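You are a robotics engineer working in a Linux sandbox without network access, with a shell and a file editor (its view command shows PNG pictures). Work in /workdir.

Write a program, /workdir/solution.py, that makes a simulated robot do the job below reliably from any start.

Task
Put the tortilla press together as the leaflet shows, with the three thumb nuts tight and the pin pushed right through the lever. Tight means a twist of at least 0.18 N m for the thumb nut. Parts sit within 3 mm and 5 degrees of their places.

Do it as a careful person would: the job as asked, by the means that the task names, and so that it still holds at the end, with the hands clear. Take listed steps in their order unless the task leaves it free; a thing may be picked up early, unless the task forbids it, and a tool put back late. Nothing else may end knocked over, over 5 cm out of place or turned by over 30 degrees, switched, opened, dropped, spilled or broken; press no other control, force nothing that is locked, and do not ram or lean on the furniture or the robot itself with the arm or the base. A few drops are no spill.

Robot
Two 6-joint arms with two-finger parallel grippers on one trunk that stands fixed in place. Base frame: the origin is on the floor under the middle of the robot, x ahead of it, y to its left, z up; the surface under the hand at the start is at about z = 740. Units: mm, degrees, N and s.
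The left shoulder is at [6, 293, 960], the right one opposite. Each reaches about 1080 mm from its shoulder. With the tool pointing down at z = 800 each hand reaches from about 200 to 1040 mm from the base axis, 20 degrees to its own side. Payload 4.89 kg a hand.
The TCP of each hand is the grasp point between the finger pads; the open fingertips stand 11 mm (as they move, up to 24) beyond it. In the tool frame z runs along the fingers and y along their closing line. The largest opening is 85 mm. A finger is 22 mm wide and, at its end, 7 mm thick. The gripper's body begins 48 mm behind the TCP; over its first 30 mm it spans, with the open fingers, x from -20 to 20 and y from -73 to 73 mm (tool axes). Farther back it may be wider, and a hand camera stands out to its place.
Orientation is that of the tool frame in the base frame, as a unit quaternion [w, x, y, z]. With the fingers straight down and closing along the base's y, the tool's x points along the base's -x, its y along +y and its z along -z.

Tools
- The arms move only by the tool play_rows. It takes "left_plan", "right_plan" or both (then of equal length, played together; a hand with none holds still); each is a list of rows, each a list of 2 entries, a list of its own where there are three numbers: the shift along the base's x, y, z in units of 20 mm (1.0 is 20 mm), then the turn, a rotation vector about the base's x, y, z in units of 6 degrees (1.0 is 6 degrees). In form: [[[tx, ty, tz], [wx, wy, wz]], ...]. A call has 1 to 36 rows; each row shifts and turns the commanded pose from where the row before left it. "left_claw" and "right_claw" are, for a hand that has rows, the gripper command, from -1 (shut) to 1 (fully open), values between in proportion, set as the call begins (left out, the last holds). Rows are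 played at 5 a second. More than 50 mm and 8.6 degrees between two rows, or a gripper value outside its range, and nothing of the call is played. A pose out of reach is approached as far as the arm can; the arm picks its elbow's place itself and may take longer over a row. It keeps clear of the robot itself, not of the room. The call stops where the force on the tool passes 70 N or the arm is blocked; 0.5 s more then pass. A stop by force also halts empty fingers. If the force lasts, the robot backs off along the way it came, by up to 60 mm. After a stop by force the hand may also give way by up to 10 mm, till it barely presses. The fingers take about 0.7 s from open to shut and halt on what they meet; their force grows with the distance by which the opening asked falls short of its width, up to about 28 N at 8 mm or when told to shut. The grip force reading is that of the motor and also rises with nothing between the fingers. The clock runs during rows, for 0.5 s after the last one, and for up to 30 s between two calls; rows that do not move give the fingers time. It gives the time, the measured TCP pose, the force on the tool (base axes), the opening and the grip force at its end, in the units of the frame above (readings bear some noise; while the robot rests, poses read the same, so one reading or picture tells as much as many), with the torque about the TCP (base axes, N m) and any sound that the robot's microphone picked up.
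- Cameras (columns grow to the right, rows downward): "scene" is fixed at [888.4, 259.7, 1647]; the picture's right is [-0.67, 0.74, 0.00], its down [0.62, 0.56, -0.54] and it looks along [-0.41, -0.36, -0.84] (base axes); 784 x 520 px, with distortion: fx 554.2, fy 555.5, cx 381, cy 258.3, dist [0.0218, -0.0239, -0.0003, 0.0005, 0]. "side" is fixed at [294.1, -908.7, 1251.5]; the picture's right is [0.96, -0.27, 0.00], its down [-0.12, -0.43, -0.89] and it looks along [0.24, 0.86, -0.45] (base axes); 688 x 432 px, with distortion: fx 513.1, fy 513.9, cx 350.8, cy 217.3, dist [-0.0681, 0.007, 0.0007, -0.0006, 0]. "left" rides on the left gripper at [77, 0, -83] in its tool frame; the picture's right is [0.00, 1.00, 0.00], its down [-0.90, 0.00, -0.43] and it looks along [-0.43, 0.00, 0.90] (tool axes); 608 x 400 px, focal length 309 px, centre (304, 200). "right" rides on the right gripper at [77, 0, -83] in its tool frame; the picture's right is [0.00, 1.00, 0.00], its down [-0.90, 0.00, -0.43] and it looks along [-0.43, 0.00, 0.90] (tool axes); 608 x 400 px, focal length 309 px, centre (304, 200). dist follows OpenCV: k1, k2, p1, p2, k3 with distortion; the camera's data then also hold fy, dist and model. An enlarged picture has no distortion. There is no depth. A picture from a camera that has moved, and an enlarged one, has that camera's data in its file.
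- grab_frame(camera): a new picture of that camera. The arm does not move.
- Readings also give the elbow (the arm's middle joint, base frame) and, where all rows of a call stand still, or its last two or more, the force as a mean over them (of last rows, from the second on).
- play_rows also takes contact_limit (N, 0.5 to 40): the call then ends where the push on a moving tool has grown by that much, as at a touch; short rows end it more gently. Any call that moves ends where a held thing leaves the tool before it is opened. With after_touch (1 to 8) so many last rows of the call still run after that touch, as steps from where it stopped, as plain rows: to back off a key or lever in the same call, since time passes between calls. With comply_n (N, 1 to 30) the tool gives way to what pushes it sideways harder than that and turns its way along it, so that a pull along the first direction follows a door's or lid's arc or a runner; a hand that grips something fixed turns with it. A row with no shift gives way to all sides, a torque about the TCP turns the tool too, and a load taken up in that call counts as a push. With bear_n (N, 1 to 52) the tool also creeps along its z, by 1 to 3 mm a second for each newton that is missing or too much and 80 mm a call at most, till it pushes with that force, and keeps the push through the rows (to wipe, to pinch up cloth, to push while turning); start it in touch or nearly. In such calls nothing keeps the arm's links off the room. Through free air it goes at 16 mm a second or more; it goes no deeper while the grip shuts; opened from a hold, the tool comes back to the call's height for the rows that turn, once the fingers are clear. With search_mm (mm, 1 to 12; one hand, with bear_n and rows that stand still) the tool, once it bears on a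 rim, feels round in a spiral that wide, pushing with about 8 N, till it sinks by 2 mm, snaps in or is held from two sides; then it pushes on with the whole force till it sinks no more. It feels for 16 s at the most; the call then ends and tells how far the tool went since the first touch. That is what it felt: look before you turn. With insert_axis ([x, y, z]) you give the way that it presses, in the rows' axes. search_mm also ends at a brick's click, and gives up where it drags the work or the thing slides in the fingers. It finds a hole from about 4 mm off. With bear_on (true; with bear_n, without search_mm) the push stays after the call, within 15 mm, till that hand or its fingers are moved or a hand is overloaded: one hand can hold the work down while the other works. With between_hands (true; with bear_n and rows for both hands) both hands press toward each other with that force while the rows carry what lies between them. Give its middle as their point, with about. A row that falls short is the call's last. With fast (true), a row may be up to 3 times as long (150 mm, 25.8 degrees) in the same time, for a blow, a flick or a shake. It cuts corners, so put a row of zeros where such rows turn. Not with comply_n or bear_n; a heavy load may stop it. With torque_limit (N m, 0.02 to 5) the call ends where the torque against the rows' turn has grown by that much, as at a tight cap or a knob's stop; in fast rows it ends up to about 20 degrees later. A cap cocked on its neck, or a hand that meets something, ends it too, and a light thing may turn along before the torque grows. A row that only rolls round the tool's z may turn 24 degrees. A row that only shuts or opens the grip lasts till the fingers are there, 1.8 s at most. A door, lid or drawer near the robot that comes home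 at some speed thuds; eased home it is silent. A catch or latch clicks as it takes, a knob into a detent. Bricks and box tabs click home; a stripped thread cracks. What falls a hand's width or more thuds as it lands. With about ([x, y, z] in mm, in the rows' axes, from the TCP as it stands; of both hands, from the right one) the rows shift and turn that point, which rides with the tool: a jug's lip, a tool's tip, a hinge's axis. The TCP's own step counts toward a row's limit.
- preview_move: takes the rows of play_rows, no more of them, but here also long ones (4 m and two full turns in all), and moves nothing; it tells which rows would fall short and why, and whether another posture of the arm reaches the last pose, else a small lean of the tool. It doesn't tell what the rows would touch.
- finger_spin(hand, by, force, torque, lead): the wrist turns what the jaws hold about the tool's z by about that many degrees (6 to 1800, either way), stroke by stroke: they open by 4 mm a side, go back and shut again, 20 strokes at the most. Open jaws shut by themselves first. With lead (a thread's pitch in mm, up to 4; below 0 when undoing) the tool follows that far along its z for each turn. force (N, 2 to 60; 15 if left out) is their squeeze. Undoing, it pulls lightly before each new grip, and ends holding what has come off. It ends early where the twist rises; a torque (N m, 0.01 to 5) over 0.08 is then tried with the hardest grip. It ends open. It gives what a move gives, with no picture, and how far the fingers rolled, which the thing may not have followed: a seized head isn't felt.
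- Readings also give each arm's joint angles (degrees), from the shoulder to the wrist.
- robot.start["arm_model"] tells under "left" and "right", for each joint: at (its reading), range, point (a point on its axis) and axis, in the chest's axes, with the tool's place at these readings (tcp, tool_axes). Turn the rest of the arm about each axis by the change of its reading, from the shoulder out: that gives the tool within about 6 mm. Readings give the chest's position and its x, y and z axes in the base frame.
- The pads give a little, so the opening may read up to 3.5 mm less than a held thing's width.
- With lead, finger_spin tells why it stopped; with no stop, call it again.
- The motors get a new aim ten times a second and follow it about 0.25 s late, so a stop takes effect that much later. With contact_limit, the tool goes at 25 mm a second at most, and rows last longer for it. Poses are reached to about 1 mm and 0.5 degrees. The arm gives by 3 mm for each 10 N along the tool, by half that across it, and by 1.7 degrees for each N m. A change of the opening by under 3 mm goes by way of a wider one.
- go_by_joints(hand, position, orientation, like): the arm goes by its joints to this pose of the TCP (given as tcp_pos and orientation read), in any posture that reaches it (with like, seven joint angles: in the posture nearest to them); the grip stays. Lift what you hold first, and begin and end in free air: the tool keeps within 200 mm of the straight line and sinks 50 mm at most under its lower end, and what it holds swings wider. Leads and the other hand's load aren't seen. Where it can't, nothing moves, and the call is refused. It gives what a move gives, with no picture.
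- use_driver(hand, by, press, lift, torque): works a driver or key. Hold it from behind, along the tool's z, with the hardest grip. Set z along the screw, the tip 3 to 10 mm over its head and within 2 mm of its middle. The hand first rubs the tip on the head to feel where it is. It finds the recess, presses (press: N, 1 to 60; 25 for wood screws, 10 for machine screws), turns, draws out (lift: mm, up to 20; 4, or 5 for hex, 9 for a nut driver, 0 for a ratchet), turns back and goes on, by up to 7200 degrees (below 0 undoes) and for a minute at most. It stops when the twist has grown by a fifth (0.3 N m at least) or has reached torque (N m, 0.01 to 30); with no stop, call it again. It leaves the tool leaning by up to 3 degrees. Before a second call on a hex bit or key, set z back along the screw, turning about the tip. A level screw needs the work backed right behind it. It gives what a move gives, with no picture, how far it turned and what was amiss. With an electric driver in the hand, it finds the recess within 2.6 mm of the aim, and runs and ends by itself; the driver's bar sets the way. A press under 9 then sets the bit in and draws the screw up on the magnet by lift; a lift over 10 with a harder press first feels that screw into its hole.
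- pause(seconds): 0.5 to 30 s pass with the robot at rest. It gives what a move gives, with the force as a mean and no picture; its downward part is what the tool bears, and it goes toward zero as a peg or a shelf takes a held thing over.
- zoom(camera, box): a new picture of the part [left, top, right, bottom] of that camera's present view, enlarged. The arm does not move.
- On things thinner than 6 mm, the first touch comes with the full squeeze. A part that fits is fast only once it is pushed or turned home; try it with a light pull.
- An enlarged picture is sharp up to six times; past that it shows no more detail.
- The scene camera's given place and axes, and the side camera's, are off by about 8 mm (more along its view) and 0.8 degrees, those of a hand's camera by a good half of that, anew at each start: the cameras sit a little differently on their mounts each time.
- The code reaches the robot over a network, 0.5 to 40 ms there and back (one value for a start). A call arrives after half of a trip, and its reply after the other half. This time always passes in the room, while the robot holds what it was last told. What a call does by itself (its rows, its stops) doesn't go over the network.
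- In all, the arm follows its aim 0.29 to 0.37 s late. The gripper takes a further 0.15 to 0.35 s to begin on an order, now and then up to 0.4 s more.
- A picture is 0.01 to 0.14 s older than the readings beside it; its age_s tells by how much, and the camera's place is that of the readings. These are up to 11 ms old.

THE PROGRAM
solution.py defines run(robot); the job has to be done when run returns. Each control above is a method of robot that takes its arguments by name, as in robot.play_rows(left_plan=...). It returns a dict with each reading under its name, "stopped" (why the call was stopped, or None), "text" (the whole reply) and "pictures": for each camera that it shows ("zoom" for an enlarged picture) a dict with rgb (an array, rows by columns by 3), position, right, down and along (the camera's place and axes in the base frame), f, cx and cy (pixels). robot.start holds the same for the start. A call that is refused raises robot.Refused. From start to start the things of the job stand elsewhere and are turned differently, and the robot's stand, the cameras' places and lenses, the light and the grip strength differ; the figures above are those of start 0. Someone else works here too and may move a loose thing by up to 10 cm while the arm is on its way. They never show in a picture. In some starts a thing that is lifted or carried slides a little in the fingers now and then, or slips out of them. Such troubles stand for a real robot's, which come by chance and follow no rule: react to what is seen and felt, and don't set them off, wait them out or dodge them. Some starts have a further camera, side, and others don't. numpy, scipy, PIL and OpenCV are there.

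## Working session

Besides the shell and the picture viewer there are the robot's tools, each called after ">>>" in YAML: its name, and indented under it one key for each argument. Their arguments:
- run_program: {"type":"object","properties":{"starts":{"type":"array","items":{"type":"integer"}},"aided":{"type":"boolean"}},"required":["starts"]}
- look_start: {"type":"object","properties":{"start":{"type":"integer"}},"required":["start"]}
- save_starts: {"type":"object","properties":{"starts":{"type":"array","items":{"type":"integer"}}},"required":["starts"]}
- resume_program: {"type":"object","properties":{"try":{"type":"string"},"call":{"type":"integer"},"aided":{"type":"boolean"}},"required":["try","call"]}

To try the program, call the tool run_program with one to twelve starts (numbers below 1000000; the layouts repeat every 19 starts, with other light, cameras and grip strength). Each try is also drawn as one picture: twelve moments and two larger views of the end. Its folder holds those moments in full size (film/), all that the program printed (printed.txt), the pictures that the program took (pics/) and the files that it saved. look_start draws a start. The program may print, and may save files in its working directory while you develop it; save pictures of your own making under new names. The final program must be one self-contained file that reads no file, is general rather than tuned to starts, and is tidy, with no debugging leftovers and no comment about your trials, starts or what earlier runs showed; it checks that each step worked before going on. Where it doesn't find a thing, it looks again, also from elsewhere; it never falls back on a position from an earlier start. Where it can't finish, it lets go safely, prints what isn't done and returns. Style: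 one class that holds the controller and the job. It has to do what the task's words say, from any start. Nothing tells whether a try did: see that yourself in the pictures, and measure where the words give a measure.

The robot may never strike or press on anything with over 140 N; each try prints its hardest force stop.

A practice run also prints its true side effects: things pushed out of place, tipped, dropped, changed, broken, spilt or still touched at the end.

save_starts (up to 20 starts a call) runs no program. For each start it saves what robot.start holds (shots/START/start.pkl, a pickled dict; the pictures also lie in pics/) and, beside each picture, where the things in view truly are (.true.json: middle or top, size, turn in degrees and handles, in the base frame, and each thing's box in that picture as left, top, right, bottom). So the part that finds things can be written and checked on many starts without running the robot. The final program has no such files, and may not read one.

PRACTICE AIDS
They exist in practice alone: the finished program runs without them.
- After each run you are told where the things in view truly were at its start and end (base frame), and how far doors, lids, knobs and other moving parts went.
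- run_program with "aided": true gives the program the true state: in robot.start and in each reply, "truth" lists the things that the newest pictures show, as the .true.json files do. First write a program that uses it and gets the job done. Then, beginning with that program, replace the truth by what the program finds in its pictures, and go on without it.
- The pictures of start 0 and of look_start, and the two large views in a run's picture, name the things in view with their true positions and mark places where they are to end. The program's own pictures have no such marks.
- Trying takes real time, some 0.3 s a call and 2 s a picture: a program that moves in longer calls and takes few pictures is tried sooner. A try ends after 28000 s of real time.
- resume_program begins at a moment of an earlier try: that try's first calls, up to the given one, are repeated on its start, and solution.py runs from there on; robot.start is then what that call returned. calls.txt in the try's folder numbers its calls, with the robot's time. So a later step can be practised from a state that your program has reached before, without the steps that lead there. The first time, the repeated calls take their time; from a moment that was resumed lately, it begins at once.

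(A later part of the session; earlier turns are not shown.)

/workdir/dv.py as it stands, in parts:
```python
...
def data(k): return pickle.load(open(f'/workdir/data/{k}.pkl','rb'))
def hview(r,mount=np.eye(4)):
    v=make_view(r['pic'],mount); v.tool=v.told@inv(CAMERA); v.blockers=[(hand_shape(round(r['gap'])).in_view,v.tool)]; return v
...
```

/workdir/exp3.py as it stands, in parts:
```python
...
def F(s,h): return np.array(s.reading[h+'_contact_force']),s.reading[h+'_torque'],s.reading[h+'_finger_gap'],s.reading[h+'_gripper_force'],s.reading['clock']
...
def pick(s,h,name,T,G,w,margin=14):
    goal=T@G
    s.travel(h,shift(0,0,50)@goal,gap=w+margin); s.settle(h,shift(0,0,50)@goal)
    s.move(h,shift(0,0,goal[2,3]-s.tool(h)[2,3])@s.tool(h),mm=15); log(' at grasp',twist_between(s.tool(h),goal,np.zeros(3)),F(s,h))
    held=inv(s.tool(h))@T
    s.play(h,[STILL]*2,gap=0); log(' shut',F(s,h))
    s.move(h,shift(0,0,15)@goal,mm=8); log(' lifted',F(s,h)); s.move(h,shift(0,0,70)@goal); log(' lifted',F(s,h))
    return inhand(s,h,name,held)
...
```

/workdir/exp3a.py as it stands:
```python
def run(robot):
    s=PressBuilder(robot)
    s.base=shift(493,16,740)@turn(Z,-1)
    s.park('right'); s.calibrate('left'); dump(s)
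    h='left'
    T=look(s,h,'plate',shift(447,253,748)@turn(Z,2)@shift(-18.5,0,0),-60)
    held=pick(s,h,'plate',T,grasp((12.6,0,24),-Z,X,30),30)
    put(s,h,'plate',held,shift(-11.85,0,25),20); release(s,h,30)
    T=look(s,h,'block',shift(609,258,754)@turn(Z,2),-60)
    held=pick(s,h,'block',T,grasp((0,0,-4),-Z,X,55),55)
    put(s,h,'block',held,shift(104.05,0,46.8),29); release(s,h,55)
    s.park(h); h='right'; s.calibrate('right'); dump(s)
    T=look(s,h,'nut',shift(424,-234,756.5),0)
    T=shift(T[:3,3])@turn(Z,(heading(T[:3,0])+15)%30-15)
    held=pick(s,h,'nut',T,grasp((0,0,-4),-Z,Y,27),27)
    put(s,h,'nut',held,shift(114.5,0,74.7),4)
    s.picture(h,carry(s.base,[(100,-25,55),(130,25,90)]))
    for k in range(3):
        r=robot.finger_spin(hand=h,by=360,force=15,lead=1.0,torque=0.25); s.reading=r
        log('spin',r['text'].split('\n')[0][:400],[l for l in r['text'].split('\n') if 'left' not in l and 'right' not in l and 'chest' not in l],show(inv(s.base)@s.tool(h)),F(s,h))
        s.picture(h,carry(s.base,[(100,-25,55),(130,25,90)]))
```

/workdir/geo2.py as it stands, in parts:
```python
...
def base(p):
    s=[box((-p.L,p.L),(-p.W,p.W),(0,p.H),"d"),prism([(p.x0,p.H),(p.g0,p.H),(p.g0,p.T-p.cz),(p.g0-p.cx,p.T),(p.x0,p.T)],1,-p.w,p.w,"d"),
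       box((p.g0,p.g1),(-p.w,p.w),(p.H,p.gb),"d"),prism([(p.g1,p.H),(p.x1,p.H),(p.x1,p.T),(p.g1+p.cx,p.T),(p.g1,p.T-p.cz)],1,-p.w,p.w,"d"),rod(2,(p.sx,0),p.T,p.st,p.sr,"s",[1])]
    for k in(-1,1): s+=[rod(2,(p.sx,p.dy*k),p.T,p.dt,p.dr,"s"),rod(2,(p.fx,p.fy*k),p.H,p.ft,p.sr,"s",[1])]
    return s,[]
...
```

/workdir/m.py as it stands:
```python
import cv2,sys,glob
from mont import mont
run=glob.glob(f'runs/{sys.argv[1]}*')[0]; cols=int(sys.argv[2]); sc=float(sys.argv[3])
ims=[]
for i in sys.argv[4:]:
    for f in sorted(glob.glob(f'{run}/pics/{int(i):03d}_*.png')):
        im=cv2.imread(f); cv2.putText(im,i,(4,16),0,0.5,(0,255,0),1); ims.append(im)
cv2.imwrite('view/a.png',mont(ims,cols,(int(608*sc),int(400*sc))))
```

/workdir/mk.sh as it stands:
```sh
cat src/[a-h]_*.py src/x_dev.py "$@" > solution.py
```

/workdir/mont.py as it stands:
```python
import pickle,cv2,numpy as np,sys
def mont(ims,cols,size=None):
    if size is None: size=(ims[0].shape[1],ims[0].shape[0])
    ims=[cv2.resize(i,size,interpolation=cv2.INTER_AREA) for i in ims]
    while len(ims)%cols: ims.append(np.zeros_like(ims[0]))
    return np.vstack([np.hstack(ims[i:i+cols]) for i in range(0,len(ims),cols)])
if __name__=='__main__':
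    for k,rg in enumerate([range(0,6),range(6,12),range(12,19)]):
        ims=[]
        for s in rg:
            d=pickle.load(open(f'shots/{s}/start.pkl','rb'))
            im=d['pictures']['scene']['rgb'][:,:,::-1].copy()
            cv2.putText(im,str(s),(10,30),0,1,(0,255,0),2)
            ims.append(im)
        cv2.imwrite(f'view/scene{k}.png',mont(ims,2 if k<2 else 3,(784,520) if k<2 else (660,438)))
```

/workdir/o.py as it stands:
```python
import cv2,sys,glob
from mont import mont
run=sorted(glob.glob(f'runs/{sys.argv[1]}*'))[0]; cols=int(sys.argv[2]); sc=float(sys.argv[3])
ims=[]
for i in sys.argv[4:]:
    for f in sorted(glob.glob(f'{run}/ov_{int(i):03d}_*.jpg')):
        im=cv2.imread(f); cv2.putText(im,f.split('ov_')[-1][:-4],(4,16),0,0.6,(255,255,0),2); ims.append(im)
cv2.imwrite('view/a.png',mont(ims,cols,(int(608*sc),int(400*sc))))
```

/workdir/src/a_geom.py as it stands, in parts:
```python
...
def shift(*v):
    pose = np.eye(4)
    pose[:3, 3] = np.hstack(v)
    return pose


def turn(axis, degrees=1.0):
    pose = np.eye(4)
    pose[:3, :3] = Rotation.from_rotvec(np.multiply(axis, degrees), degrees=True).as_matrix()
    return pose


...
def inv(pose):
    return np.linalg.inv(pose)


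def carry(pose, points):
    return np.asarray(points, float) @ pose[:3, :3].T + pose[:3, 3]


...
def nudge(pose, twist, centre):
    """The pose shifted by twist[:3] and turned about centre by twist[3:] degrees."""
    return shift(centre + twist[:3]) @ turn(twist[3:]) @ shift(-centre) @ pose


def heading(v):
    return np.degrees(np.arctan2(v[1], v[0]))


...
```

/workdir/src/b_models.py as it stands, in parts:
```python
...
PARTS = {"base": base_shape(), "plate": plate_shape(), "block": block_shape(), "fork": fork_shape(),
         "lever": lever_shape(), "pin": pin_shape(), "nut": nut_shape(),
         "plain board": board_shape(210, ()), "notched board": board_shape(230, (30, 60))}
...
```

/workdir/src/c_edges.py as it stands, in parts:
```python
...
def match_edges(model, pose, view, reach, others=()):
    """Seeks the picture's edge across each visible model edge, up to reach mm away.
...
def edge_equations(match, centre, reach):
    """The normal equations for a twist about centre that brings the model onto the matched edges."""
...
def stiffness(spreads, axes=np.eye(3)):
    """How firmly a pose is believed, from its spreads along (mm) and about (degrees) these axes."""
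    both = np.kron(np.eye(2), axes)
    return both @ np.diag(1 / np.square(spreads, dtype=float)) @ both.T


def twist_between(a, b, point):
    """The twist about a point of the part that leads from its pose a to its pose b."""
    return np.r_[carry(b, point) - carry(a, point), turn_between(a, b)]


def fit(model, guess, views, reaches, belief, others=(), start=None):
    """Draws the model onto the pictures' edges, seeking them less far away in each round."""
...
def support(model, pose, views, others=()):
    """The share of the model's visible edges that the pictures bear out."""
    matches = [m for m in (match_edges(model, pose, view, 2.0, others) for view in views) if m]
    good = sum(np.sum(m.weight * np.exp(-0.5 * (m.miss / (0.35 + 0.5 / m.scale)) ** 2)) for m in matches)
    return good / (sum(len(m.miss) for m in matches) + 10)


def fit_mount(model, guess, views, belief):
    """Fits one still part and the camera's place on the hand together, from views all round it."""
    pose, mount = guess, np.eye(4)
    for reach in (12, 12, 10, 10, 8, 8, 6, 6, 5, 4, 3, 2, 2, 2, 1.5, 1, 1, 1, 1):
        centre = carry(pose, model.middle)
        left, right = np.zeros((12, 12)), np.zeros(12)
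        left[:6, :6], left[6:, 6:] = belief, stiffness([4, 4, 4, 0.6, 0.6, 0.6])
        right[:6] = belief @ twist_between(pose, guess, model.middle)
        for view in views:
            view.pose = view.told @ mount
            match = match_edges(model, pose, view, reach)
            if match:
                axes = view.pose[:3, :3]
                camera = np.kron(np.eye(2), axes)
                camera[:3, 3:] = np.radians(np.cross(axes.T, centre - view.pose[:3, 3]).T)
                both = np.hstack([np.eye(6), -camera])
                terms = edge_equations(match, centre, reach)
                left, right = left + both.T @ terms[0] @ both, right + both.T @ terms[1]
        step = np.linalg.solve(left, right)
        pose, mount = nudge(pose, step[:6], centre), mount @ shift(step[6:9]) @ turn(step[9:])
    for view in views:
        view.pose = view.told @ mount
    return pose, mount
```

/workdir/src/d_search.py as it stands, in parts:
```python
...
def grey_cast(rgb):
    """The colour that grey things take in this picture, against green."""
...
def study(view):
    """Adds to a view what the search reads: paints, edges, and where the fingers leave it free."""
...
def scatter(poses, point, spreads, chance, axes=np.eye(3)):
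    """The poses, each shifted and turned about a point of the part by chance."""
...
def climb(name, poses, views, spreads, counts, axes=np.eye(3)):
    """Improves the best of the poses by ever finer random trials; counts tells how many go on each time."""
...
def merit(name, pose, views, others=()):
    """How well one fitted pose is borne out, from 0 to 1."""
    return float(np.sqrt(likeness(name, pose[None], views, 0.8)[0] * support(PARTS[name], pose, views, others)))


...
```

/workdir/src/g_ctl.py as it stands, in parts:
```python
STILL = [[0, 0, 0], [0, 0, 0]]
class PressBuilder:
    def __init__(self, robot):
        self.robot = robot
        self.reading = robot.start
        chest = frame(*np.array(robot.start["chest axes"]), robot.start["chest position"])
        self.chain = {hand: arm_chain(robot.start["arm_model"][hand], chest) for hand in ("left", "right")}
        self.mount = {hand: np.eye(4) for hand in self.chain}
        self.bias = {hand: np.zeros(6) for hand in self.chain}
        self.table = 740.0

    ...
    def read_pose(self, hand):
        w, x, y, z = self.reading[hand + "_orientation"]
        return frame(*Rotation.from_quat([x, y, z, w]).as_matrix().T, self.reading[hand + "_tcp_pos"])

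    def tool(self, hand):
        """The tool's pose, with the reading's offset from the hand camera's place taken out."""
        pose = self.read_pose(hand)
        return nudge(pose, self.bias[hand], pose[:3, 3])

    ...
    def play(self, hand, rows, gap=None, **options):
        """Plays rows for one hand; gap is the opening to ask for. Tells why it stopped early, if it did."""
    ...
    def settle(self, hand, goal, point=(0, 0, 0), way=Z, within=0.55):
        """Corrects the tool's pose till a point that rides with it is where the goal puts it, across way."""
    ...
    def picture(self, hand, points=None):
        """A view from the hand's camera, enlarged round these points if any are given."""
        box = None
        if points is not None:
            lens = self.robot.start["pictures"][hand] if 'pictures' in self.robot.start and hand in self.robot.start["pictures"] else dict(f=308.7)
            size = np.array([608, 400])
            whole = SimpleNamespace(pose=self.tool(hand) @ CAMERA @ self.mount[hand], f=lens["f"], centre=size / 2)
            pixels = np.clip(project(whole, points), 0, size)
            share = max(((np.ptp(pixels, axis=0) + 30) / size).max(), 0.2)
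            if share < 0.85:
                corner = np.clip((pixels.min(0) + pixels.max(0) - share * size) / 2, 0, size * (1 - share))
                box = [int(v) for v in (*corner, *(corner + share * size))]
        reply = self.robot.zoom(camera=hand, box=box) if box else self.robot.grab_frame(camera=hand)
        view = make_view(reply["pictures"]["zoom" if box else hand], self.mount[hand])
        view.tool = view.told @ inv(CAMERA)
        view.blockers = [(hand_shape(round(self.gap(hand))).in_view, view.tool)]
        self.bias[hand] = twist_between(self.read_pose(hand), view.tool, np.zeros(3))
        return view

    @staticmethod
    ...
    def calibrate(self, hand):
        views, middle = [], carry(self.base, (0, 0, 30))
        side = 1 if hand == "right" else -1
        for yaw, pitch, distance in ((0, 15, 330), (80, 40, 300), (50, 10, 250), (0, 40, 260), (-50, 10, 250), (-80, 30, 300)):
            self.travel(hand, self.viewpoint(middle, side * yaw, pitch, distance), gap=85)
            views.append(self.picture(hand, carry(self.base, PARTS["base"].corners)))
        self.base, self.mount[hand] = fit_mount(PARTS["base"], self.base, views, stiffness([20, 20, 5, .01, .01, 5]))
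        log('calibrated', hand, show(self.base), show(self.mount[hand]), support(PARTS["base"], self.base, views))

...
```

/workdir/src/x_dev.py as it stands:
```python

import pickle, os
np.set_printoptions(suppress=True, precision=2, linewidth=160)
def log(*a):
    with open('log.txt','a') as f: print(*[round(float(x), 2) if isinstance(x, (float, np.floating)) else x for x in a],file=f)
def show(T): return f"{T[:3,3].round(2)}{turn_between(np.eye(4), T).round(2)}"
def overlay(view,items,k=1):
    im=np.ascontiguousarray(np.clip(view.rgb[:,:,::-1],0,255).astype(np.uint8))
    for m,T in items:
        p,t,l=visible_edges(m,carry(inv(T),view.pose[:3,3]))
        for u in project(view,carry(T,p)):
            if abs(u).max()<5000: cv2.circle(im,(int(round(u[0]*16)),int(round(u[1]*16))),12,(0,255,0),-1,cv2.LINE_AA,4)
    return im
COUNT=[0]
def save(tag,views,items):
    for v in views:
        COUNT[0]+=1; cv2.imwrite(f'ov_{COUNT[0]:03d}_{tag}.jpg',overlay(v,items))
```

```bash
cd /workdir; grep -v settle runs/012*/log.txt; tail -12 runs/012*/calls.txt;  python m.py 012 2 1 $(ls runs/012*/pics/*zoom.png | tail -4 | sed 's/.*\/\([0-9]*\)_.*/\1/')
```

```text
calibrated left [493.01  16.97 738.94][ 0.   -0.    1.19] [-7.59  3.47  0.92][ 1.05  0.46 -1.86] 0.58
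look plate [429.77 253.19 748.77][0.22 1.5  3.37] 0.62
 at grasp [ 0.35 -0.78 -0.86 -0.23 -0.08  0.27] (array([-1.3, -0.5,  0. ]), [-0.02, 0.01, 0.06], 44.4, 0.1, 33.4)
 shut (array([ 0.7, -1.1, -0.4]), [0.06, -0.25, -0.19], 29.9, 39.9, 35.0)
 lifted (array([-1.1, -0.1,  0.1]), [-0.05, 0.03, 0.04], 29.9, 39.6, 36.4)
 lifted (array([ 0.3,  0.3, -4.3]), [0.02, -0.01, 0.0], 29.9, 39.9, 37.9)
 inhand plate [ 0.36 -0.15 -1.05 -0.13 -1.65 -0.28] 0.37 centre [-0.51  6.21 21.23]
 inhand plate [ 0.11 -0.79 -0.57 -0.28 -0.82 -0.52] 0.41 centre [-0.4   5.42 20.66]
 down stopped in row 4 (le [-0.43 -0.15 19.62  0.39  0.11  0.21] (array([-0.5, -0.6, -3.5]), [0.06, -0.01, -0.03], 30.6, 39.9, 49.5)
look block [610.93 258.91 753.22][-0.01 -0.23  3.8 ] 0.59
 at grasp [ 1.39  0.04  0.    0.08  0.03 -0.22] (array([-0.2, -1.1,  0.2]), [0.01, 0.01, 0.05], 69.3, 0.1, 65.2)
 shut (array([ 0. , -0.5,  0.5]), [0.03, 0.06, 0.02], 55.4, 39.8, 67.4)
 lifted (array([ 0.8, -0.1,  0.1]), [0.0, 0.01, 0.01], 55.4, 39.8, 68.9)
 lifted (array([1. , 0.1, 0.5]), [0.01, -0.02, -0.01], 55.4, 39.2, 70.3)
 inhand block [-0.85  1.02 -3.63  1.02  0.54 -0.46] 0.88 centre [-0.89  2.41 12.58]
 inhand block [ 0.05  0.   -0.1   0.17  0.19  0.02] 0.92 centre [-0.84  2.41 12.48]
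 down stopped in row 3 (le [ 0.72 -0.88 30.11  0.23  0.18  0.02] (array([0.2, 0.4, 1.1]), [0.03, -0.04, 0.01], 55.4, 39.4, 75.5)
calibrated right [492.38  15.8  739.9 ][-0.   -0.01 -1.14] [-0.22 -2.58 -2.06][ 0.01 -0.09 -0.35] 0.48
look nut [ 423.14 -234.02  756.73][ 0.52  2.18 14.85] 0.84
 at grasp [ 1.73 -1.42  1.18  0.1   0.22 -0.12] (array([1.2, 0.2, 0.1]), [0.0, -0.03, 0.01], 41.5, 0.0, 113.3)
 shut (array([1.1, 0.3, 0.9]), [0.0, 0.01, -0.02], 28.0, 39.9, 114.9)
 lifted (array([0.3, 0.1, 0.1]), [-0.01, 0.02, -0.01], 28.0, 39.8, 116.6)
 lifted (array([ 0.7,  0.2, -0.5]), [0.0, 0.03, -0.01], 28.0, 39.2, 118.0)
 inhand nut [-0.94  1.43  0.3   0.55  1.25  0.38] 0.77 centre [-2.19 -0.34 19.1 ]
 inhand nut [ 0.17  0.13 -0.19  0.29  0.41 -0.28] 0.81 centre [-2.01 -0.22 18.91]
 down stopped in row 4 (ri [ 0.6  -0.14  9.06  0.04 -0.3  -0.05] (array([0.9, 0.4, 0.5]), [0.02, -0.05, 0.01], 28.0, 39.8, 128.6)
spin clock: 149.4 ['clock: 149.4', 'fingers rolled: 120.0', 'strokes: 2', 'stopped: the grip shut on nothing'] [111.42  -1.47 103.81][-89.31 154.06  -0.18] (array([ 0.3,  0. , -0.3]), [0.01, -0.03, 0.0], 0.0, 28.4, 149.4)
spin clock: 151.7 ['clock: 151.7', 'fingers rolled: 0.0', 'strokes: 0', 'stopped: the jaws are shut, and hold nothing'] [111.42  -1.64 103.34][-89.22 154.11  -0.1 ] (array([1. , 0.2, 0.5]), [0.0, 0.01, -0.05], 0.0, 28.2, 151.7)
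spin clock: 153.8 ['clock: 153.8', 'fingers rolled: 0.0', 'strokes: 0', 'stopped: the jaws are shut, and hold nothing'] [111.33  -1.52 103.36][-89.22 154.09  -0.09] (array([-0.2,  0.2,  0. ]), [-0.03, -0.03, 0.0], 0.0, 27.9, 153.8)
87 124.8 s play_rows
88 126.0 s play_rows
89 127.2 s play_rows
90 127.2 s grab_frame
91 128.6 s play_rows
92 128.6 s zoom
93 149.4 s finger_spin
94 149.4 s zoom
95 151.7 s finger_spin
96 151.7 s zoom
97 153.8 s finger_spin
98 153.8 s zoom
```

View /workdir/view/a.png

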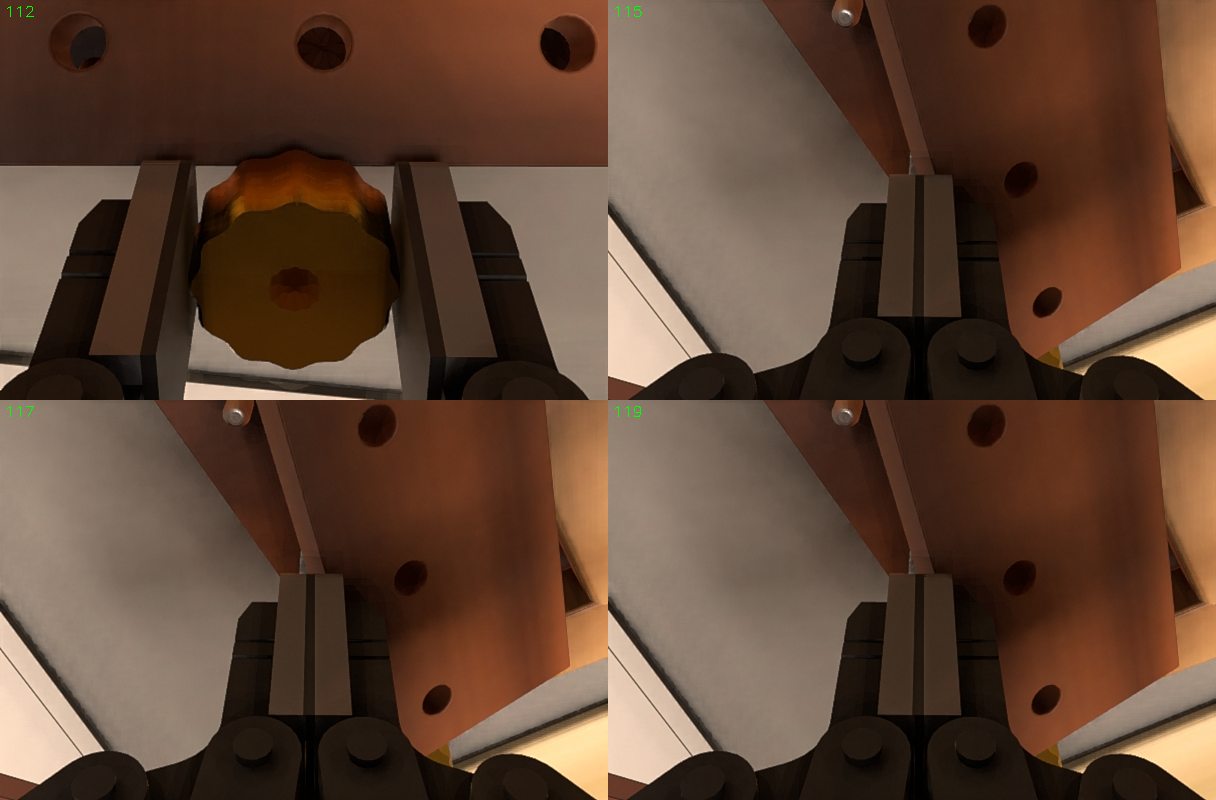

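```bash
cd /workdir; python3 - <<'E'
p='/workdir/src/c_edges.py'; t=open(p).read()
t=t[:t.index("def fit_mount")].rstrip()+"\n"
open(p,'w').write(t)
p='/workdir/src/d_search.py'; t=open(p).read()
t+='''

def refine(name, guess, views, spreads, others=(), axes=np.eye(3), starts=6):
    """The best fit of the part near a guess that may be off by about these spreads."""
    model, belief = PARTS[name], stiffness(spreads, axes)
    poses = scatter(np.tile(guess, (100 * starts, 1, 1)), model.middle, spreads, np.random.default_rng(0), axes)
    poses = climb(name, poses, views, np.divide(spreads, 2), (starts, starts // 2, 2, 2), axes)
    fits = [fit(model, guess, views, (3, 2, 1.5, 1, 1), belief, others, start) for start in (guess, *poses)]
    return max(fits, key=lambda pose: merit(name, pose, views, others))


def fit_mount(guess, views):
    """Fits the base and the camera's place on the hand together, from views all round the base."""
    model, pose, mount = PARTS["base"], guess, np.eye(4)
    belief = stiffness([20, 20, 5, 0.01, 0.01, 5])
    alone = [inv(view.pose) @ refine("base", guess, [view], [7, 7, 7, 0.5, 0.5, 1]) for view in views]
    for step, reach in enumerate((1.5, 1.5, 4, 3, 3, 2, 2, 1.5, 1, 1, 1)):
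        centre = carry(pose, model.middle)
        left, right = np.zeros((12, 12)), np.zeros(12)
        left[:6, :6], left[6:, 6:] = belief, stiffness([4, 4, 4, 0.6, 0.6, 0.6])
        right[:6] = belief @ twist_between(pose, guess, model.middle)
        for view, seen in zip(views, alone):
            view.pose = view.told @ mount
            at = view.pose @ seen if step < 2 else pose
            match = match_edges(model, at, view, reach)
            if match:
                axes = view.pose[:3, :3]
                camera = np.kron(np.eye(2), axes)
                camera[:3, 3:] = np.radians(np.cross(axes.T, centre - view.pose[:3, 3]).T)
                both = np.hstack([np.eye(6), -camera])
                firm, pull = edge_equations(match, centre, reach)
                left += both.T @ firm @ both
                right += both.T @ (pull + firm @ twist_between(pose, at, model.middle))
        change = np.linalg.solve(left, right)
        pose, mount = nudge(pose, change[:6], centre), mount @ shift(change[6:9]) @ turn(change[9:])
    for view in views:
        view.pose = view.told @ mount
    return pose, mount
'''
open(p,'w').write(t)
p='/workdir/src/g_ctl.py'; t=open(p).read()
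t=t.replace('''fit_mount(PARTS["base"], self.base, views, stiffness([20, 20, 5, .01, .01, 5]))''','fit_mount(self.base, views)')
t=t.replace('''        self.bias[hand] = twist_between(self.read_pose(hand), view.tool, np.zeros(3))
        return view''','''        self.bias[hand] = twist_between(self.read_pose(hand), view.tool, np.zeros(3))
        view.cast = self.cast[hand]
        return study(view)''')
t=t.replace("        self.table = 740.0","        self.cast = {hand: grey_cast(robot.start['pictures'][hand]['rgb']) if hand in robot.start['pictures'] else np.array([1.1,1,.9]) for hand in self.chain}\n        self.table = 740.0")
open(p,'w').write(t)
E
cat > t6.py <<'E'
from dv import *
cal=pickle.load(open('cal0.pkl','rb')); rng=np.random.default_rng(1); out=[]
h=sys.argv[1]
for k in range(19):
    d=data(k); cast=grey_cast([r for r in d['rec'] if r['hand']==h][1]['pic']['rgb'])
    vs=[hview(r) for r in d['rec'] if r['kind']=='base' and r['hand']==h]
    for v in vs: v.cast=cast; study(v)
    s0,T0,M0=cal[k,h]
    g=shift(rng.normal(size=3)*[5,5,0])@T0@turn(Z,rng.normal()*.8); g[2,3]=740; t=time.time()
    T,M=fit_mount(g,vs)
    out.append(f"{k}:{support(PARTS['base'],T,vs)-s0:.2f},{np.abs(twist_between(M0,M,np.zeros(3))).max():.1f}")
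print(*out,time.time()-t)
E
python t6.py left & python t6.py right; wait
```

```text
0:0.00,0.0 1:0.00,0.0 2:0.00,0.0 3:0.00,0.0 4:0.00,0.0 5:0.00,0.0 6:0.00,0.0 7:0.00,0.0 8:0.00,0.1 9:0.00,0.0 10:0.00,0.0 11:0.00,0.0 12:0.00,0.0 13:-0.00,0.0 14:0.00,0.0 15:-0.00,0.1 16:0.00,0.1 17:0.00,0.0 18:0.00,0.0 0.8718006610870361
0:0.00,0.0 1:0.00,0.0 2:0.02,0.3 3:0.00,0.0 4:0.00,0.0 5:0.00,0.0 6:0.00,0.1 7:0.00,0.1 8:0.00,0.1 9:-0.00,0.0 10:0.00,0.1 11:0.00,0.1 12:0.00,0.0 13:0.00,0.0 14:0.00,0.0 15:0.00,0.1 16:0.00,0.0 17:-0.00,0.0 18:0.00,0.0 0.8750574588775635
```

```bash
cd /workdir; grep -A8 "look nut" runs/012*/log.txt | cut -c1-100; python3 - <<'E'
p='/workdir/exp3.py'; t=open(p).read()
t=t.replace("mm=15); log(' at grasp'","mm=15); s.settle(h,goal); log(' at grasp'")
open(p,'w').write(t)
E
sh mk.sh exp3.py exp3a.py
```

```text
look nut [ 423.14 -234.02  756.73][ 0.52  2.18 14.85] 0.84
  settle [-1.67  0.18  0.    0.1   0.22 -0.12]
  settle [-0.67  0.78  0.    0.1   0.22 -0.12]
  settle [ 0.63  0.18  0.    0.1   0.22 -0.12]
  settle [ 0.63  0.18  0.    0.1   0.22 -0.12]
 at grasp [ 1.73 -1.42  1.18  0.1   0.22 -0.12] (array([1.2, 0.2, 0.1]), [0.0, -0.03, 0.01], 41.5, 0
 shut (array([1.1, 0.3, 0.9]), [0.0, 0.01, -0.02], 28.0, 39.9, 114.9)
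 lifted (array([0.3, 0.1, 0.1]), [-0.01, 0.02, -0.01], 28.0, 39.8, 116.6)
 lifted (array([ 0.7,  0.2, -0.5]), [0.0, 0.03, -0.01], 28.0, 39.2, 118.0)
```

>>> run_program:
  starts: [21]
  aided: true

```text
start 21: the program ran to its end; ended at 171 s after 99 calls; force stops 0; side effects: press nut is still touched; picture: runs/013_start21/film.png
truly, at the start (base frame, mm): tortilla press base middle [493.0, 16.0, 773.0], turned -91.0 degrees; pressing plate middle [447.0, 253.0, 774.0], turned -88.0 degrees; hinge block middle [609.0, 258.0, 754.0], turned -88.0 degrees; lever fork middle [616.0, -195.0, 788.0], turned -90.0 degrees; press lever middle [548.0, -396.0, 751.0], turned -100.0 degrees; lever pin middle [540.0, -183.0, 766.0], turned -180.0 degrees; thumb nut middle [494.0, -115.0, 756.0], turned 7.0 degrees; thumb nut middle [424.0, -234.0, 756.0], turned -105.0 degrees; thumb nut middle [358.0, -204.0, 756.0], turned -85.0 degrees; plain parts board middle [494.0, 254.0, 744.0], turned -88.0 degrees; press leaflet middle [817.0, -36.0, 873.0], turned -99.0 degrees; notched parts board middle [501.0, -220.0, 753.0], turned -90.0 degrees
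truly, at the end (base frame, mm): tortilla press base middle [487.0, 16.0, 773.0], turned -91.0 degrees; pressing plate middle [494.0, 15.0, 791.0], turned -91.0 degrees; hinge block middle [590.0, 15.0, 787.0], turned -91.0 degrees; lever fork middle [616.0, -195.0, 788.0], turned -90.0 degrees; press lever middle [548.0, -396.0, 751.0], turned -100.0 degrees; lever pin middle [540.0, -183.0, 766.0], turned -180.0 degrees; thumb nut middle [494.0, -115.0, 756.0], turned 7.0 degrees; thumb nut middle [600.0, 14.0, 807.0], turned -77.0 degrees; thumb nut middle [358.0, -204.0, 756.0], turned -85.0 degrees; press leaflet middle [817.0, -36.0, 873.0], turned -99.0 degrees; notched parts board middle [501.0, -220.0, 753.0], turned -90.0 degrees; plain parts board middle [494.0, 254.0, 744.0], turned -88.0 degrees
```

```bash
cd /workdir; grep -v -e lifted -e settle runs/013*/log.txt; grep -A18 "look nut" runs/013*/log.txt | cut -c1-60; tail -12 runs/013*/calls.txt;  python m.py 013 2 1 $(ls runs/013*/pics/*zoom.png | tail -4 | sed 's/.*\/\([0-9]*\)_.*/\1/')
```

```text
calibrated left [493.95  16.33 740.98][-0.   -0.02 -1.  ] [-8.84  0.39  1.43][0.28 0.32 0.13] 0.86
look plate [429.4  252.3  748.67][-0.36  0.34  2.04] 0.68
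 at grasp [-0.29  0.45  1.24  0.09 -0.   -0.23] (array([-0.5, -0.1,  0.1]), [-0.01, -0.03, 0.01], 44.4, 0.1, 34.1)
 shut (array([-0.2, -0.6, -0.1]), [-0.24, -0.14, 0.01], 30.1, 39.9, 35.7)
 inhand plate [-0.11 -0.01 -0.45 -0.19  0.11 -0.26] 0.7 centre [ 0.34  5.71 19.74]
 inhand plate [ 0.36  0.17  0.05  0.08 -0.   -0.22] 0.61 centre [ 0.7   5.88 19.8 ]
 down None [-0.01 -0.7   0.2  -0.26  0.08  0.15] (array([ 1. ,  0.8, -1.2]), [-0.15, 0.16, 0.05], 30.1, 39.6, 48.1)
look block [609.41 258.31 755.33][-0.37 -0.04  2.03] 0.92
 at grasp [ 0.18  0.03  0.91 -0.21  0.24 -0.21] (array([ 0.2, -1. , -0.2]), [0.02, 0.03, -0.01], 69.4, 0.1, 66.6)
 shut (array([ 0. , -0.1,  0. ]), [0.01, 0.02, -0.01], 55.1, 38.8, 68.9)
 inhand block [ 0.58 -0.2  -1.28 -0.02  0.17 -0.18] 0.86 centre [ 0.55 -0.09 14.01]
 inhand block [-0.06  0.61  2.21 -0.04 -4.54 -1.28] 0.48 centre [ 0.49  0.52 16.22]
 down stopped in row 12 (l [ 3.44 -0.06 15.09 -0.17 -0.1  -0.28] (array([ 8.5, -0.7,  1.9]), [-0.01, -0.1, -0.04], 6.6, 5.9, 81.2)
calibrated right [485.91  16.28 740.06][-0.01 -0.03 -1.21] [ 0.69 -2.81 -2.47][-0.11 -0.26 -0.16] 0.54
look nut [ 423.32 -233.79  756.86][ 0.75  2.04 14.62] 0.83
 at grasp [-0.01 -0.56 -0.88  0.1  -0.14 -0.11] (array([ 0.7, -0.3, -0.9]), [0.02, 0.0, -0.03], 41.2, 0.0, 122.8)
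 shut (array([-1.3, -0.4,  0.2]), [0.0, 0.02, 0.0], 27.9, 40.1, 124.4)
 inhand nut [-0.93  0.55 -0.06 -0.05  0.79  1.09] 0.76 centre [-0.84  0.04 20.79]
 inhand nut [ 0.13  0.15 -0.04 -0.12  0.46  6.77] 0.81 centre [-0.71  0.19 20.75]
 down stopped in row 4 (ri [ 0.98  0.42  1.1  -0.13  0.26  0.02] (array([-0.3, -0.6,  0.4]), [0.02, 0.04, 0.0], 27.7, 39.5, 136.8)
spin clock: 167.8 ['clock: 167.8', 'fingers rolled: 310.0', 'strokes: 3', 'stopped: the grip shut on nothing'] [112.59   1.73  99.16][-86.83 156.42  -2.03] (array([-1.7,  0.4,  5.2]), [-0.02, 0.11, 0.01], 0.0, 31.9, 167.8)
spin clock: 168.6 ['clock: 168.6', 'fingers rolled: 0.0', 'strokes: 0', 'stopped: the grip shut on nothing'] [112.97   1.98  99.2 ][-86.81 156.5   -2.  ] (array([-0.8,  0.4,  0.6]), [0.0, 0.0, 0.02], 0.0, 31.7, 168.6)
spin clock: 170.8 ['clock: 170.8', 'fingers rolled: 0.0', 'strokes: 0', 'stopped: the jaws are shut, and hold nothing'] [112.95   1.98  99.4 ][-86.77 156.56  -1.94] (array([0. , 0. , 1.1]), [-0.02, 0.0, 0.02], 0.0, 31.9, 170.8)
look nut [ 423.32 -233.79  756.86][ 0.75  2.04 14.62] 0.83
  settle [-2.21  0.44  0.   -0.38  0.02  0.34]
  settle [-0.71  0.14  0.    0.33 -0.12 -0.11]
  settle [ 0.49  0.04  0.    0.33 -0.12 -0.11]
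  settle [ 2.29  0.84  0.    0.33 -0.12 -0.11]
  settle [ 0.69 -0.06  0.   -0.38  0.02 -0.11]
  settle [ 0.39  0.74  0.    0.1  -0.14 -0.11]
  settle [-0.01 -0.56  0.    0.1  -0.14 -0.11]
 at grasp [-0.01 -0.56 -0.88  0.1  -0.14 -0.11] (array([ 0.7
 shut (array([-1.3, -0.4,  0.2]), [0.0, 0.02, 0.0], 27.9, 40
 lifted (array([-0.1, -0.5, -0.7]), [0.01, 0.0, -0.01], 27.9
 lifted (array([-0.5,  0.1,  0. ]), [0.04, 0.01, 0.0], 27.9,
 inhand nut [-0.93  0.55 -0.06 -0.05  0.79  1.09] 0.76 centr
 inhand nut [ 0.13  0.15 -0.04 -0.12  0.46  6.77] 0.81 centr
  settle [ 0.35  0.64  0.    0.09 -0.09  0.02]
  settle [ 0.05 -0.76  0.    0.09 -0.09  0.02]
  settle [ 0.05 -0.76  0.    0.09 -0.09  0.02]
  settle [-0.65  0.04  0.    0.09 -0.09  0.02]
 down stopped in row 4 (ri [ 0.98  0.42  1.1  -0.13  0.26  0
88 132.9 s play_rows
89 134.1 s play_rows
90 135.4 s play_rows
91 135.4 s grab_frame
92 136.8 s play_rows
93 136.8 s zoom
94 167.8 s finger_spin
95 167.8 s zoom
96 168.6 s finger_spin
97 168.6 s zoom
98 170.8 s finger_spin
99 170.8 s zoom
```

View /workdir/view/a.png

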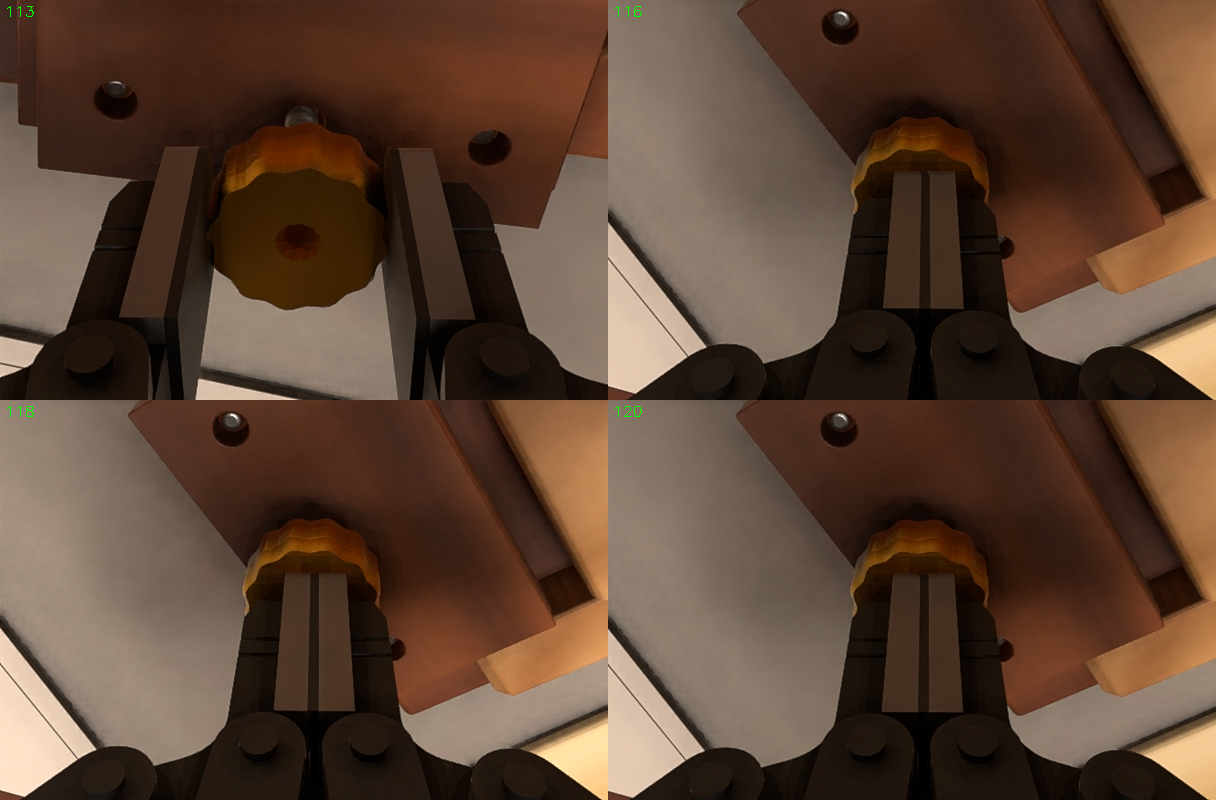

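```bash
cd /workdir; python o.py 013 3 0.9 8 9 10; grep -A22 "look block" runs/013*/log.txt | tail -14| cut -c1-150; sed -n 45,62p runs/013*/calls.txt | tr '\n' ';'
```

```text
 lifted (array([ 0.4, -0.1, -0.4]), [-0.02, 0.02, -0.01], 55.1, 39.6, 70.3)
 lifted (array([-0.3,  0.3, -0.2]), [-0.01, 0.04, -0.05], 55.1, 39.5, 71.8)
 inhand block [ 0.58 -0.2  -1.28 -0.02  0.17 -0.18] 0.86 centre [ 0.55 -0.09 14.01]
 inhand block [-0.06  0.61  2.21 -0.04 -4.54 -1.28] 0.48 centre [ 0.49  0.52 16.22]
  settle [-0.75  0.62  0.   -0.05 -0.18  0.12]
  settle [-0.89  0.32  0.   -0.05 -0.01  0.13]
  settle [ 0.61  0.22  0.   -0.05 -0.01  0.13]
 down stopped in row 12 (l [ 3.44 -0.06 15.09 -0.17 -0.1  -0.28] (array([ 8.5, -0.7,  1.9]), [-0.01, -0.1, -0.04], 6.6, 5.9, 81.2)
calibrated right [485.91  16.28 740.06][-0.01 -0.03 -1.21] [ 0.69 -2.81 -2.47][-0.11 -0.26 -0.16] 0.54
look nut [ 423.32 -233.79  756.86][ 0.75  2.04 14.62] 0.83
  settle [-2.21  0.44  0.   -0.38  0.02  0.34]
  settle [-0.71  0.14  0.    0.33 -0.12 -0.11]
  settle [ 0.49  0.04  0.    0.33 -0.12 -0.11]
  settle [ 2.29  0.84  0.    0.33 -0.12 -0.11]
45 70.3 s play_rows;46 71.8 s play_rows;47 71.8 s zoom;48 74.6 s play_rows;49 74.6 s zoom;50 75.9 s play_rows;51 77.2 s play_rows;52 78.4 s play_rows;53 78.4 s grab_frame;54 81.2 s play_rows;55 83.5 s play_rows;56 85.1 s play_rows;57 89.0 s play_rows;58 92.4 s play_rows;59 92.4 s zoom;60 95.9 s play_rows;61 95.9 s zoom;62 98.2 s play_rows;
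```

View /workdir/view/a.png

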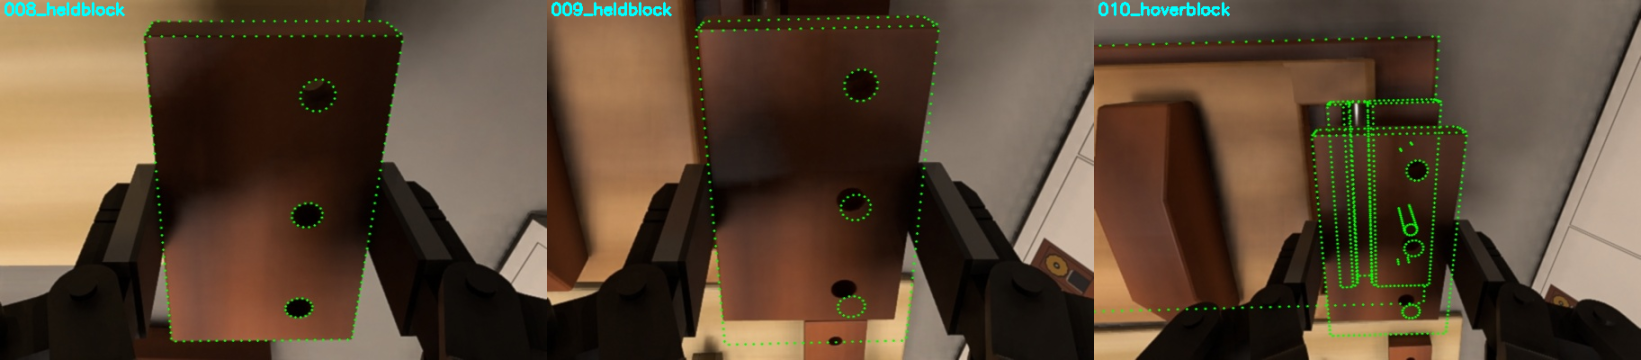

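```bash
cd /workdir; cat >> exp3.py <<'E'
def resume(robot,run):
    s=PressBuilder.__new__(PressBuilder); s.robot=robot; s.reading=robot.start
    vars(s).update(pickle.load(open(f'/workdir/runs/{run}/state.pkl','rb'))); s.cast={h:np.array([1.12,1,.9]) for h in s.chain}
    return s
def note(r): return [l for l in r['text'].split('\n') if not l.startswith(('left','right','chest','clock'))]
E
cat > exp3b.py <<'E'
def run(robot):
    s=resume(robot,'013_start21'); h='right'
    def st(tag): T=inv(s.base)@s.tool(h); log(tag,T[:3,3],round(heading(-T[:3,0])),*F(s,h),note(s.reading))
    st('start')
    s.play(h,[STILL]*8,bear_n=5); st('bear')
    s.play(h,[STILL]*8,bear_n=8,search_mm=4); st('search')
    s.picture(h,carry(s.base,[(100,-25,55),(130,25,90)]))
    for k in range(8):
        s.play(h,[[[0,0,0],[0,0,-2.5]]]*6,bear_n=3,torque_limit=0.2); st('turn')
        s.play(h,[STILL]*2,gap=36)
        s.play(h,[[[0,0,0],[0,0,3.75]]]*4+[STILL]); 
        if k%2: 
            v=s.picture(h,carry(s.base,[(100,-25,50),(130,25,85)]))
            T=refine('nut',s.base@shift(114.5,0,67),[v],[.3,.3,4,.3,.3,10]); log('   nut',show(inv(s.base)@T),merit('nut',T,[v]))
        s.play(h,[STILL]*2,gap=0); st(' shut')
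E
sh mk.sh exp3.py exp3b.py
```

```text
(no output)
```

>>> resume_program:
  try: "013_start21"
  call: 92

```text
start 21: the program ran to its end; ended at 198 s after 39 calls; force stops 0; side effects: press nut is still touched; picture: runs/014_start21/film.png
truly, at the start (base frame, mm): tortilla press base middle [493.0, 16.0, 773.0], turned -91.0 degrees; pressing plate middle [447.0, 253.0, 774.0], turned -88.0 degrees; hinge block middle [609.0, 258.0, 754.0], turned -88.0 degrees; lever fork middle [616.0, -195.0, 788.0], turned -90.0 degrees; press lever middle [548.0, -396.0, 751.0], turned -100.0 degrees; lever pin middle [540.0, -183.0, 766.0], turned -180.0 degrees; thumb nut middle [494.0, -115.0, 756.0], turned 7.0 degrees; thumb nut middle [424.0, -234.0, 756.0], turned -105.0 degrees; thumb nut middle [358.0, -204.0, 756.0], turned -85.0 degrees; plain parts board middle [494.0, 254.0, 744.0], turned -88.0 degrees; press leaflet middle [817.0, -36.0, 873.0], turned -99.0 degrees; notched parts board middle [501.0, -220.0, 753.0], turned -90.0 degrees
truly, at the end (base frame, mm): tortilla press base middle [487.0, 16.0, 773.0], turned -91.0 degrees; pressing plate middle [493.0, 14.0, 791.0], turned -92.0 degrees; hinge block middle [591.0, 14.0, 787.0], turned -91.0 degrees; lever fork middle [616.0, -195.0, 788.0], turned -90.0 degrees; press lever middle [548.0, -396.0, 751.0], turned -100.0 degrees; lever pin middle [540.0, -183.0, 766.0], turned -180.0 degrees; thumb nut middle [494.0, -115.0, 756.0], turned 7.0 degrees; thumb nut middle [600.0, 13.0, 805.0], turned -126.0 degrees; thumb nut middle [358.0, -204.0, 756.0], turned -85.0 degrees; press leaflet middle [817.0, -36.0, 873.0], turned -99.0 degrees; notched parts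 board middle [501.0, -220.0, 753.0], turned -90.0 degrees; plain parts board middle [494.0, 254.0, 744.0], turned -88.0 degrees
```

```bash
cd /workdir; cat runs/014*/log.txt | sed 's/array//g'
```

```text
start [114.32   0.17  95.23] 8 [-2.2  0.8 -2. ] [0.02, 0.02, 0.02] 27.4 39.4 136.9 ["stopped in row 5 (right hand): the force on the tool changed by as much as was asked; the commanded pose now lies on the row's line, as far along as the tool got"]
bear [114.51   0.58  88.53] 8 [-5.3  0.9  6.4] [-0.02, 0.08, 0.03] 27.4 40.0 139.2 []
search [114.03  -0.63  88.43] 9 [0.2 0.4 0.1] [-0.02, 0.05, 0.02] 27.2 39.4 144.9 ['the right tool went since the first touch: [-0.3, -1.3, -0.1]', 'stopped in row 8 (right hand): it sank and bears again, or is held from two sides; the commanded pose is now the measured one']
turn [113.67  -0.89  88.4 ] -81 [-0.4  1.2 -0.3] [0.0, -0.03, 0.06] 27.2 39.6 146.9 []
 shut [114.16  -0.58  88.2 ] 9 [ 0.6  1.7 -0.9] [0.03, 0.01, 0.03] 27.4 39.2 151.4 []
turn [113.79  -1.59  87.9 ] -82 [ 0.9 -2.   1.9] [0.0, 0.0, 0.04] 27.4 39.6 153.3 []
   nut [114.63  -0.55  67.05][ -0.08   0.59 -33.04] 0.76
 shut [113.66  -0.86  87.38] 8 [ 0.4 -0.4  0.7] [0.02, -0.02, 0.02] 27.3 40.2 158.1 []
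turn [113.76  -0.86  87.08] -82 [-0.2 -0.8  3. ] [-0.02, -0.01, 0.0] 27.3 39.8 160.0 []
 shut [113.76  -0.96  85.58] 9 [0.7 0.5 0. ] [-0.01, -0.02, 0.02] 27.3 39.8 164.9 []
turn [113.86  -1.06  85.28] -81 [-0.4  0.   2.2] [0.01, 0.01, 0.04] 27.3 39.7 166.7 []
   nut [114.75  -0.68  66.42][ 0.01  0.57 25.92] 0.74
 shut [114.4   -0.88  84.02] 9 [-0.6  0.8 -0.3] [0.04, -0.01, -0.02] 27.1 40.0 171.6 []
turn [114.01  -1.49  83.82] -82 [-0.4 -0.6  2.4] [0.0, 0.04, 0.0] 27.1 39.5 173.4 []
 shut [114.41  -1.38  82.72] 9 [-0.1  2.   0.9] [0.05, 0.0, -0.01] 27.0 39.7 178.2 []
turn [114.22  -1.78  82.32] -81 [-1.6 -0.1  2.8] [-0.03, -0.01, 0.02] 27.0 40.1 180.0 []
   nut [114.63  -0.87  65.82][-0.01  0.53 25.35] 0.76
 shut [115.05  -0.89  81.36] 8 [ 0.5  1.4 -0.2] [0.02, -0.02, -0.01] 27.4 39.6 184.5 []
turn [114.09  -2.41  81.16] -82 [-4.2 -5.   2.2] [-0.01, 0.0, 0.01] 27.4 39.7 186.3 []
 shut [115.06  -1.09  79.76] 9 [ 0.2 -0.1 -0.1] [0.02, -0.04, 0.0] 27.0 40.0 191.4 []
turn [114.08  -2.41  79.36] -82 [-3.8 -2.7  2.6] [-0.02, -0.05, 0.04] 27.0 39.7 193.3 []
   nut [114.75  -0.79  65.58][-0.07  0.51 -5.22] 0.73
 shut [114.6   -0.94  78.74] 8 [ 0.8  0.2 -0.1] [0.01, -0.01, 0.0] 27.3 39.8 198.3 []
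```

```bash
cd /workdir; cat > exp3b.py <<'E'
def run(robot):
    s=resume(robot,'013_start21'); h='right'
    def st(tag): T=inv(s.base)@s.tool(h); log(tag,T[:3,3],round(heading(-T[:3,0]),1),*F(s,h),[x[:50] for x in note(s.reading)])
    def nut():
        v=s.picture(h,carry(s.base,[(100,-25,50),(130,25,85)]))
        T=refine('nut',s.base@shift(114.5,0,64),[v],[.3,.3,4,.3,.3,10]); log('   nut',show(inv(s.base)@T),merit('nut',T,[v]))
    s.play(h,[STILL]*8,bear_n=5); st('bear')
    s.reading=robot.finger_spin(hand=h,by=1800,lead=1.0,torque=0.06); st('spin'); nut()
    s.reading=robot.finger_spin(hand=h,by=900,lead=1.0,torque=0.06); st('spin'); nut()
    s.play(h,[STILL]*2,gap=0); st('shut')
    for k in range(14):
        s.play(h,[[[0,0,0],[0,0,-.5]]]*2+[STILL]*3); st('turn')
        if abs(s.reading['right_torque'][2])>0.45: break
    s.play(h,[STILL]*2,gap=36); nut()
E
sh mk.sh exp3.py exp3b.py
```

```text
(no output)
```

>>> resume_program:
  try: "013_start21"
  call: 92

```text
start 21: the program ran to its end; ended at 302 s after 22 calls; force stops 0; side effects: none; picture: runs/015_start21/film.png
truly, at the start (base frame, mm): tortilla press base middle [493.0, 16.0, 773.0], turned -91.0 degrees; pressing plate middle [447.0, 253.0, 774.0], turned -88.0 degrees; hinge block middle [609.0, 258.0, 754.0], turned -88.0 degrees; lever fork middle [616.0, -195.0, 788.0], turned -90.0 degrees; press lever middle [548.0, -396.0, 751.0], turned -100.0 degrees; lever pin middle [540.0, -183.0, 766.0], turned -180.0 degrees; thumb nut middle [494.0, -115.0, 756.0], turned 7.0 degrees; thumb nut middle [424.0, -234.0, 756.0], turned -105.0 degrees; thumb nut middle [358.0, -204.0, 756.0], turned -85.0 degrees; plain parts board middle [494.0, 254.0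, 744.0], turned -88.0 degrees; press leaflet middle [817.0, -36.0, 873.0], turned -99.0 degrees; notched parts board middle [501.0, -220.0, 753.0], turned -90.0 degrees
truly, at the end (base frame, mm): tortilla press base middle [497.0, 6.0, 773.0], turned -97.0 degrees; pressing plate middle [503.0, 4.0, 791.0], turned -97.0 degrees; hinge block middle [600.0, -6.0, 787.0], turned -97.0 degrees; lever fork middle [616.0, -195.0, 788.0], turned -90.0 degrees; press lever middle [548.0, -396.0, 751.0], turned -100.0 degrees; lever pin middle [540.0, -183.0, 766.0], turned -180.0 degrees; thumb nut middle [494.0, -115.0, 756.0], turned 7.0 degrees; thumb nut middle [610.0, -7.0, 802.0], turned 74.0 degrees; thumb nut middle [358.0, -204.0, 756.0], turned -85.0 degrees; press leaflet middle [817.0, -36.0, 873.0], turned -99.0 degrees; notched parts board middle [501.0, -220.0, 753.0], turned -90.0 degrees; plain parts board middle [494.0, 254.0, 744.0], turned -88.0 degrees
```

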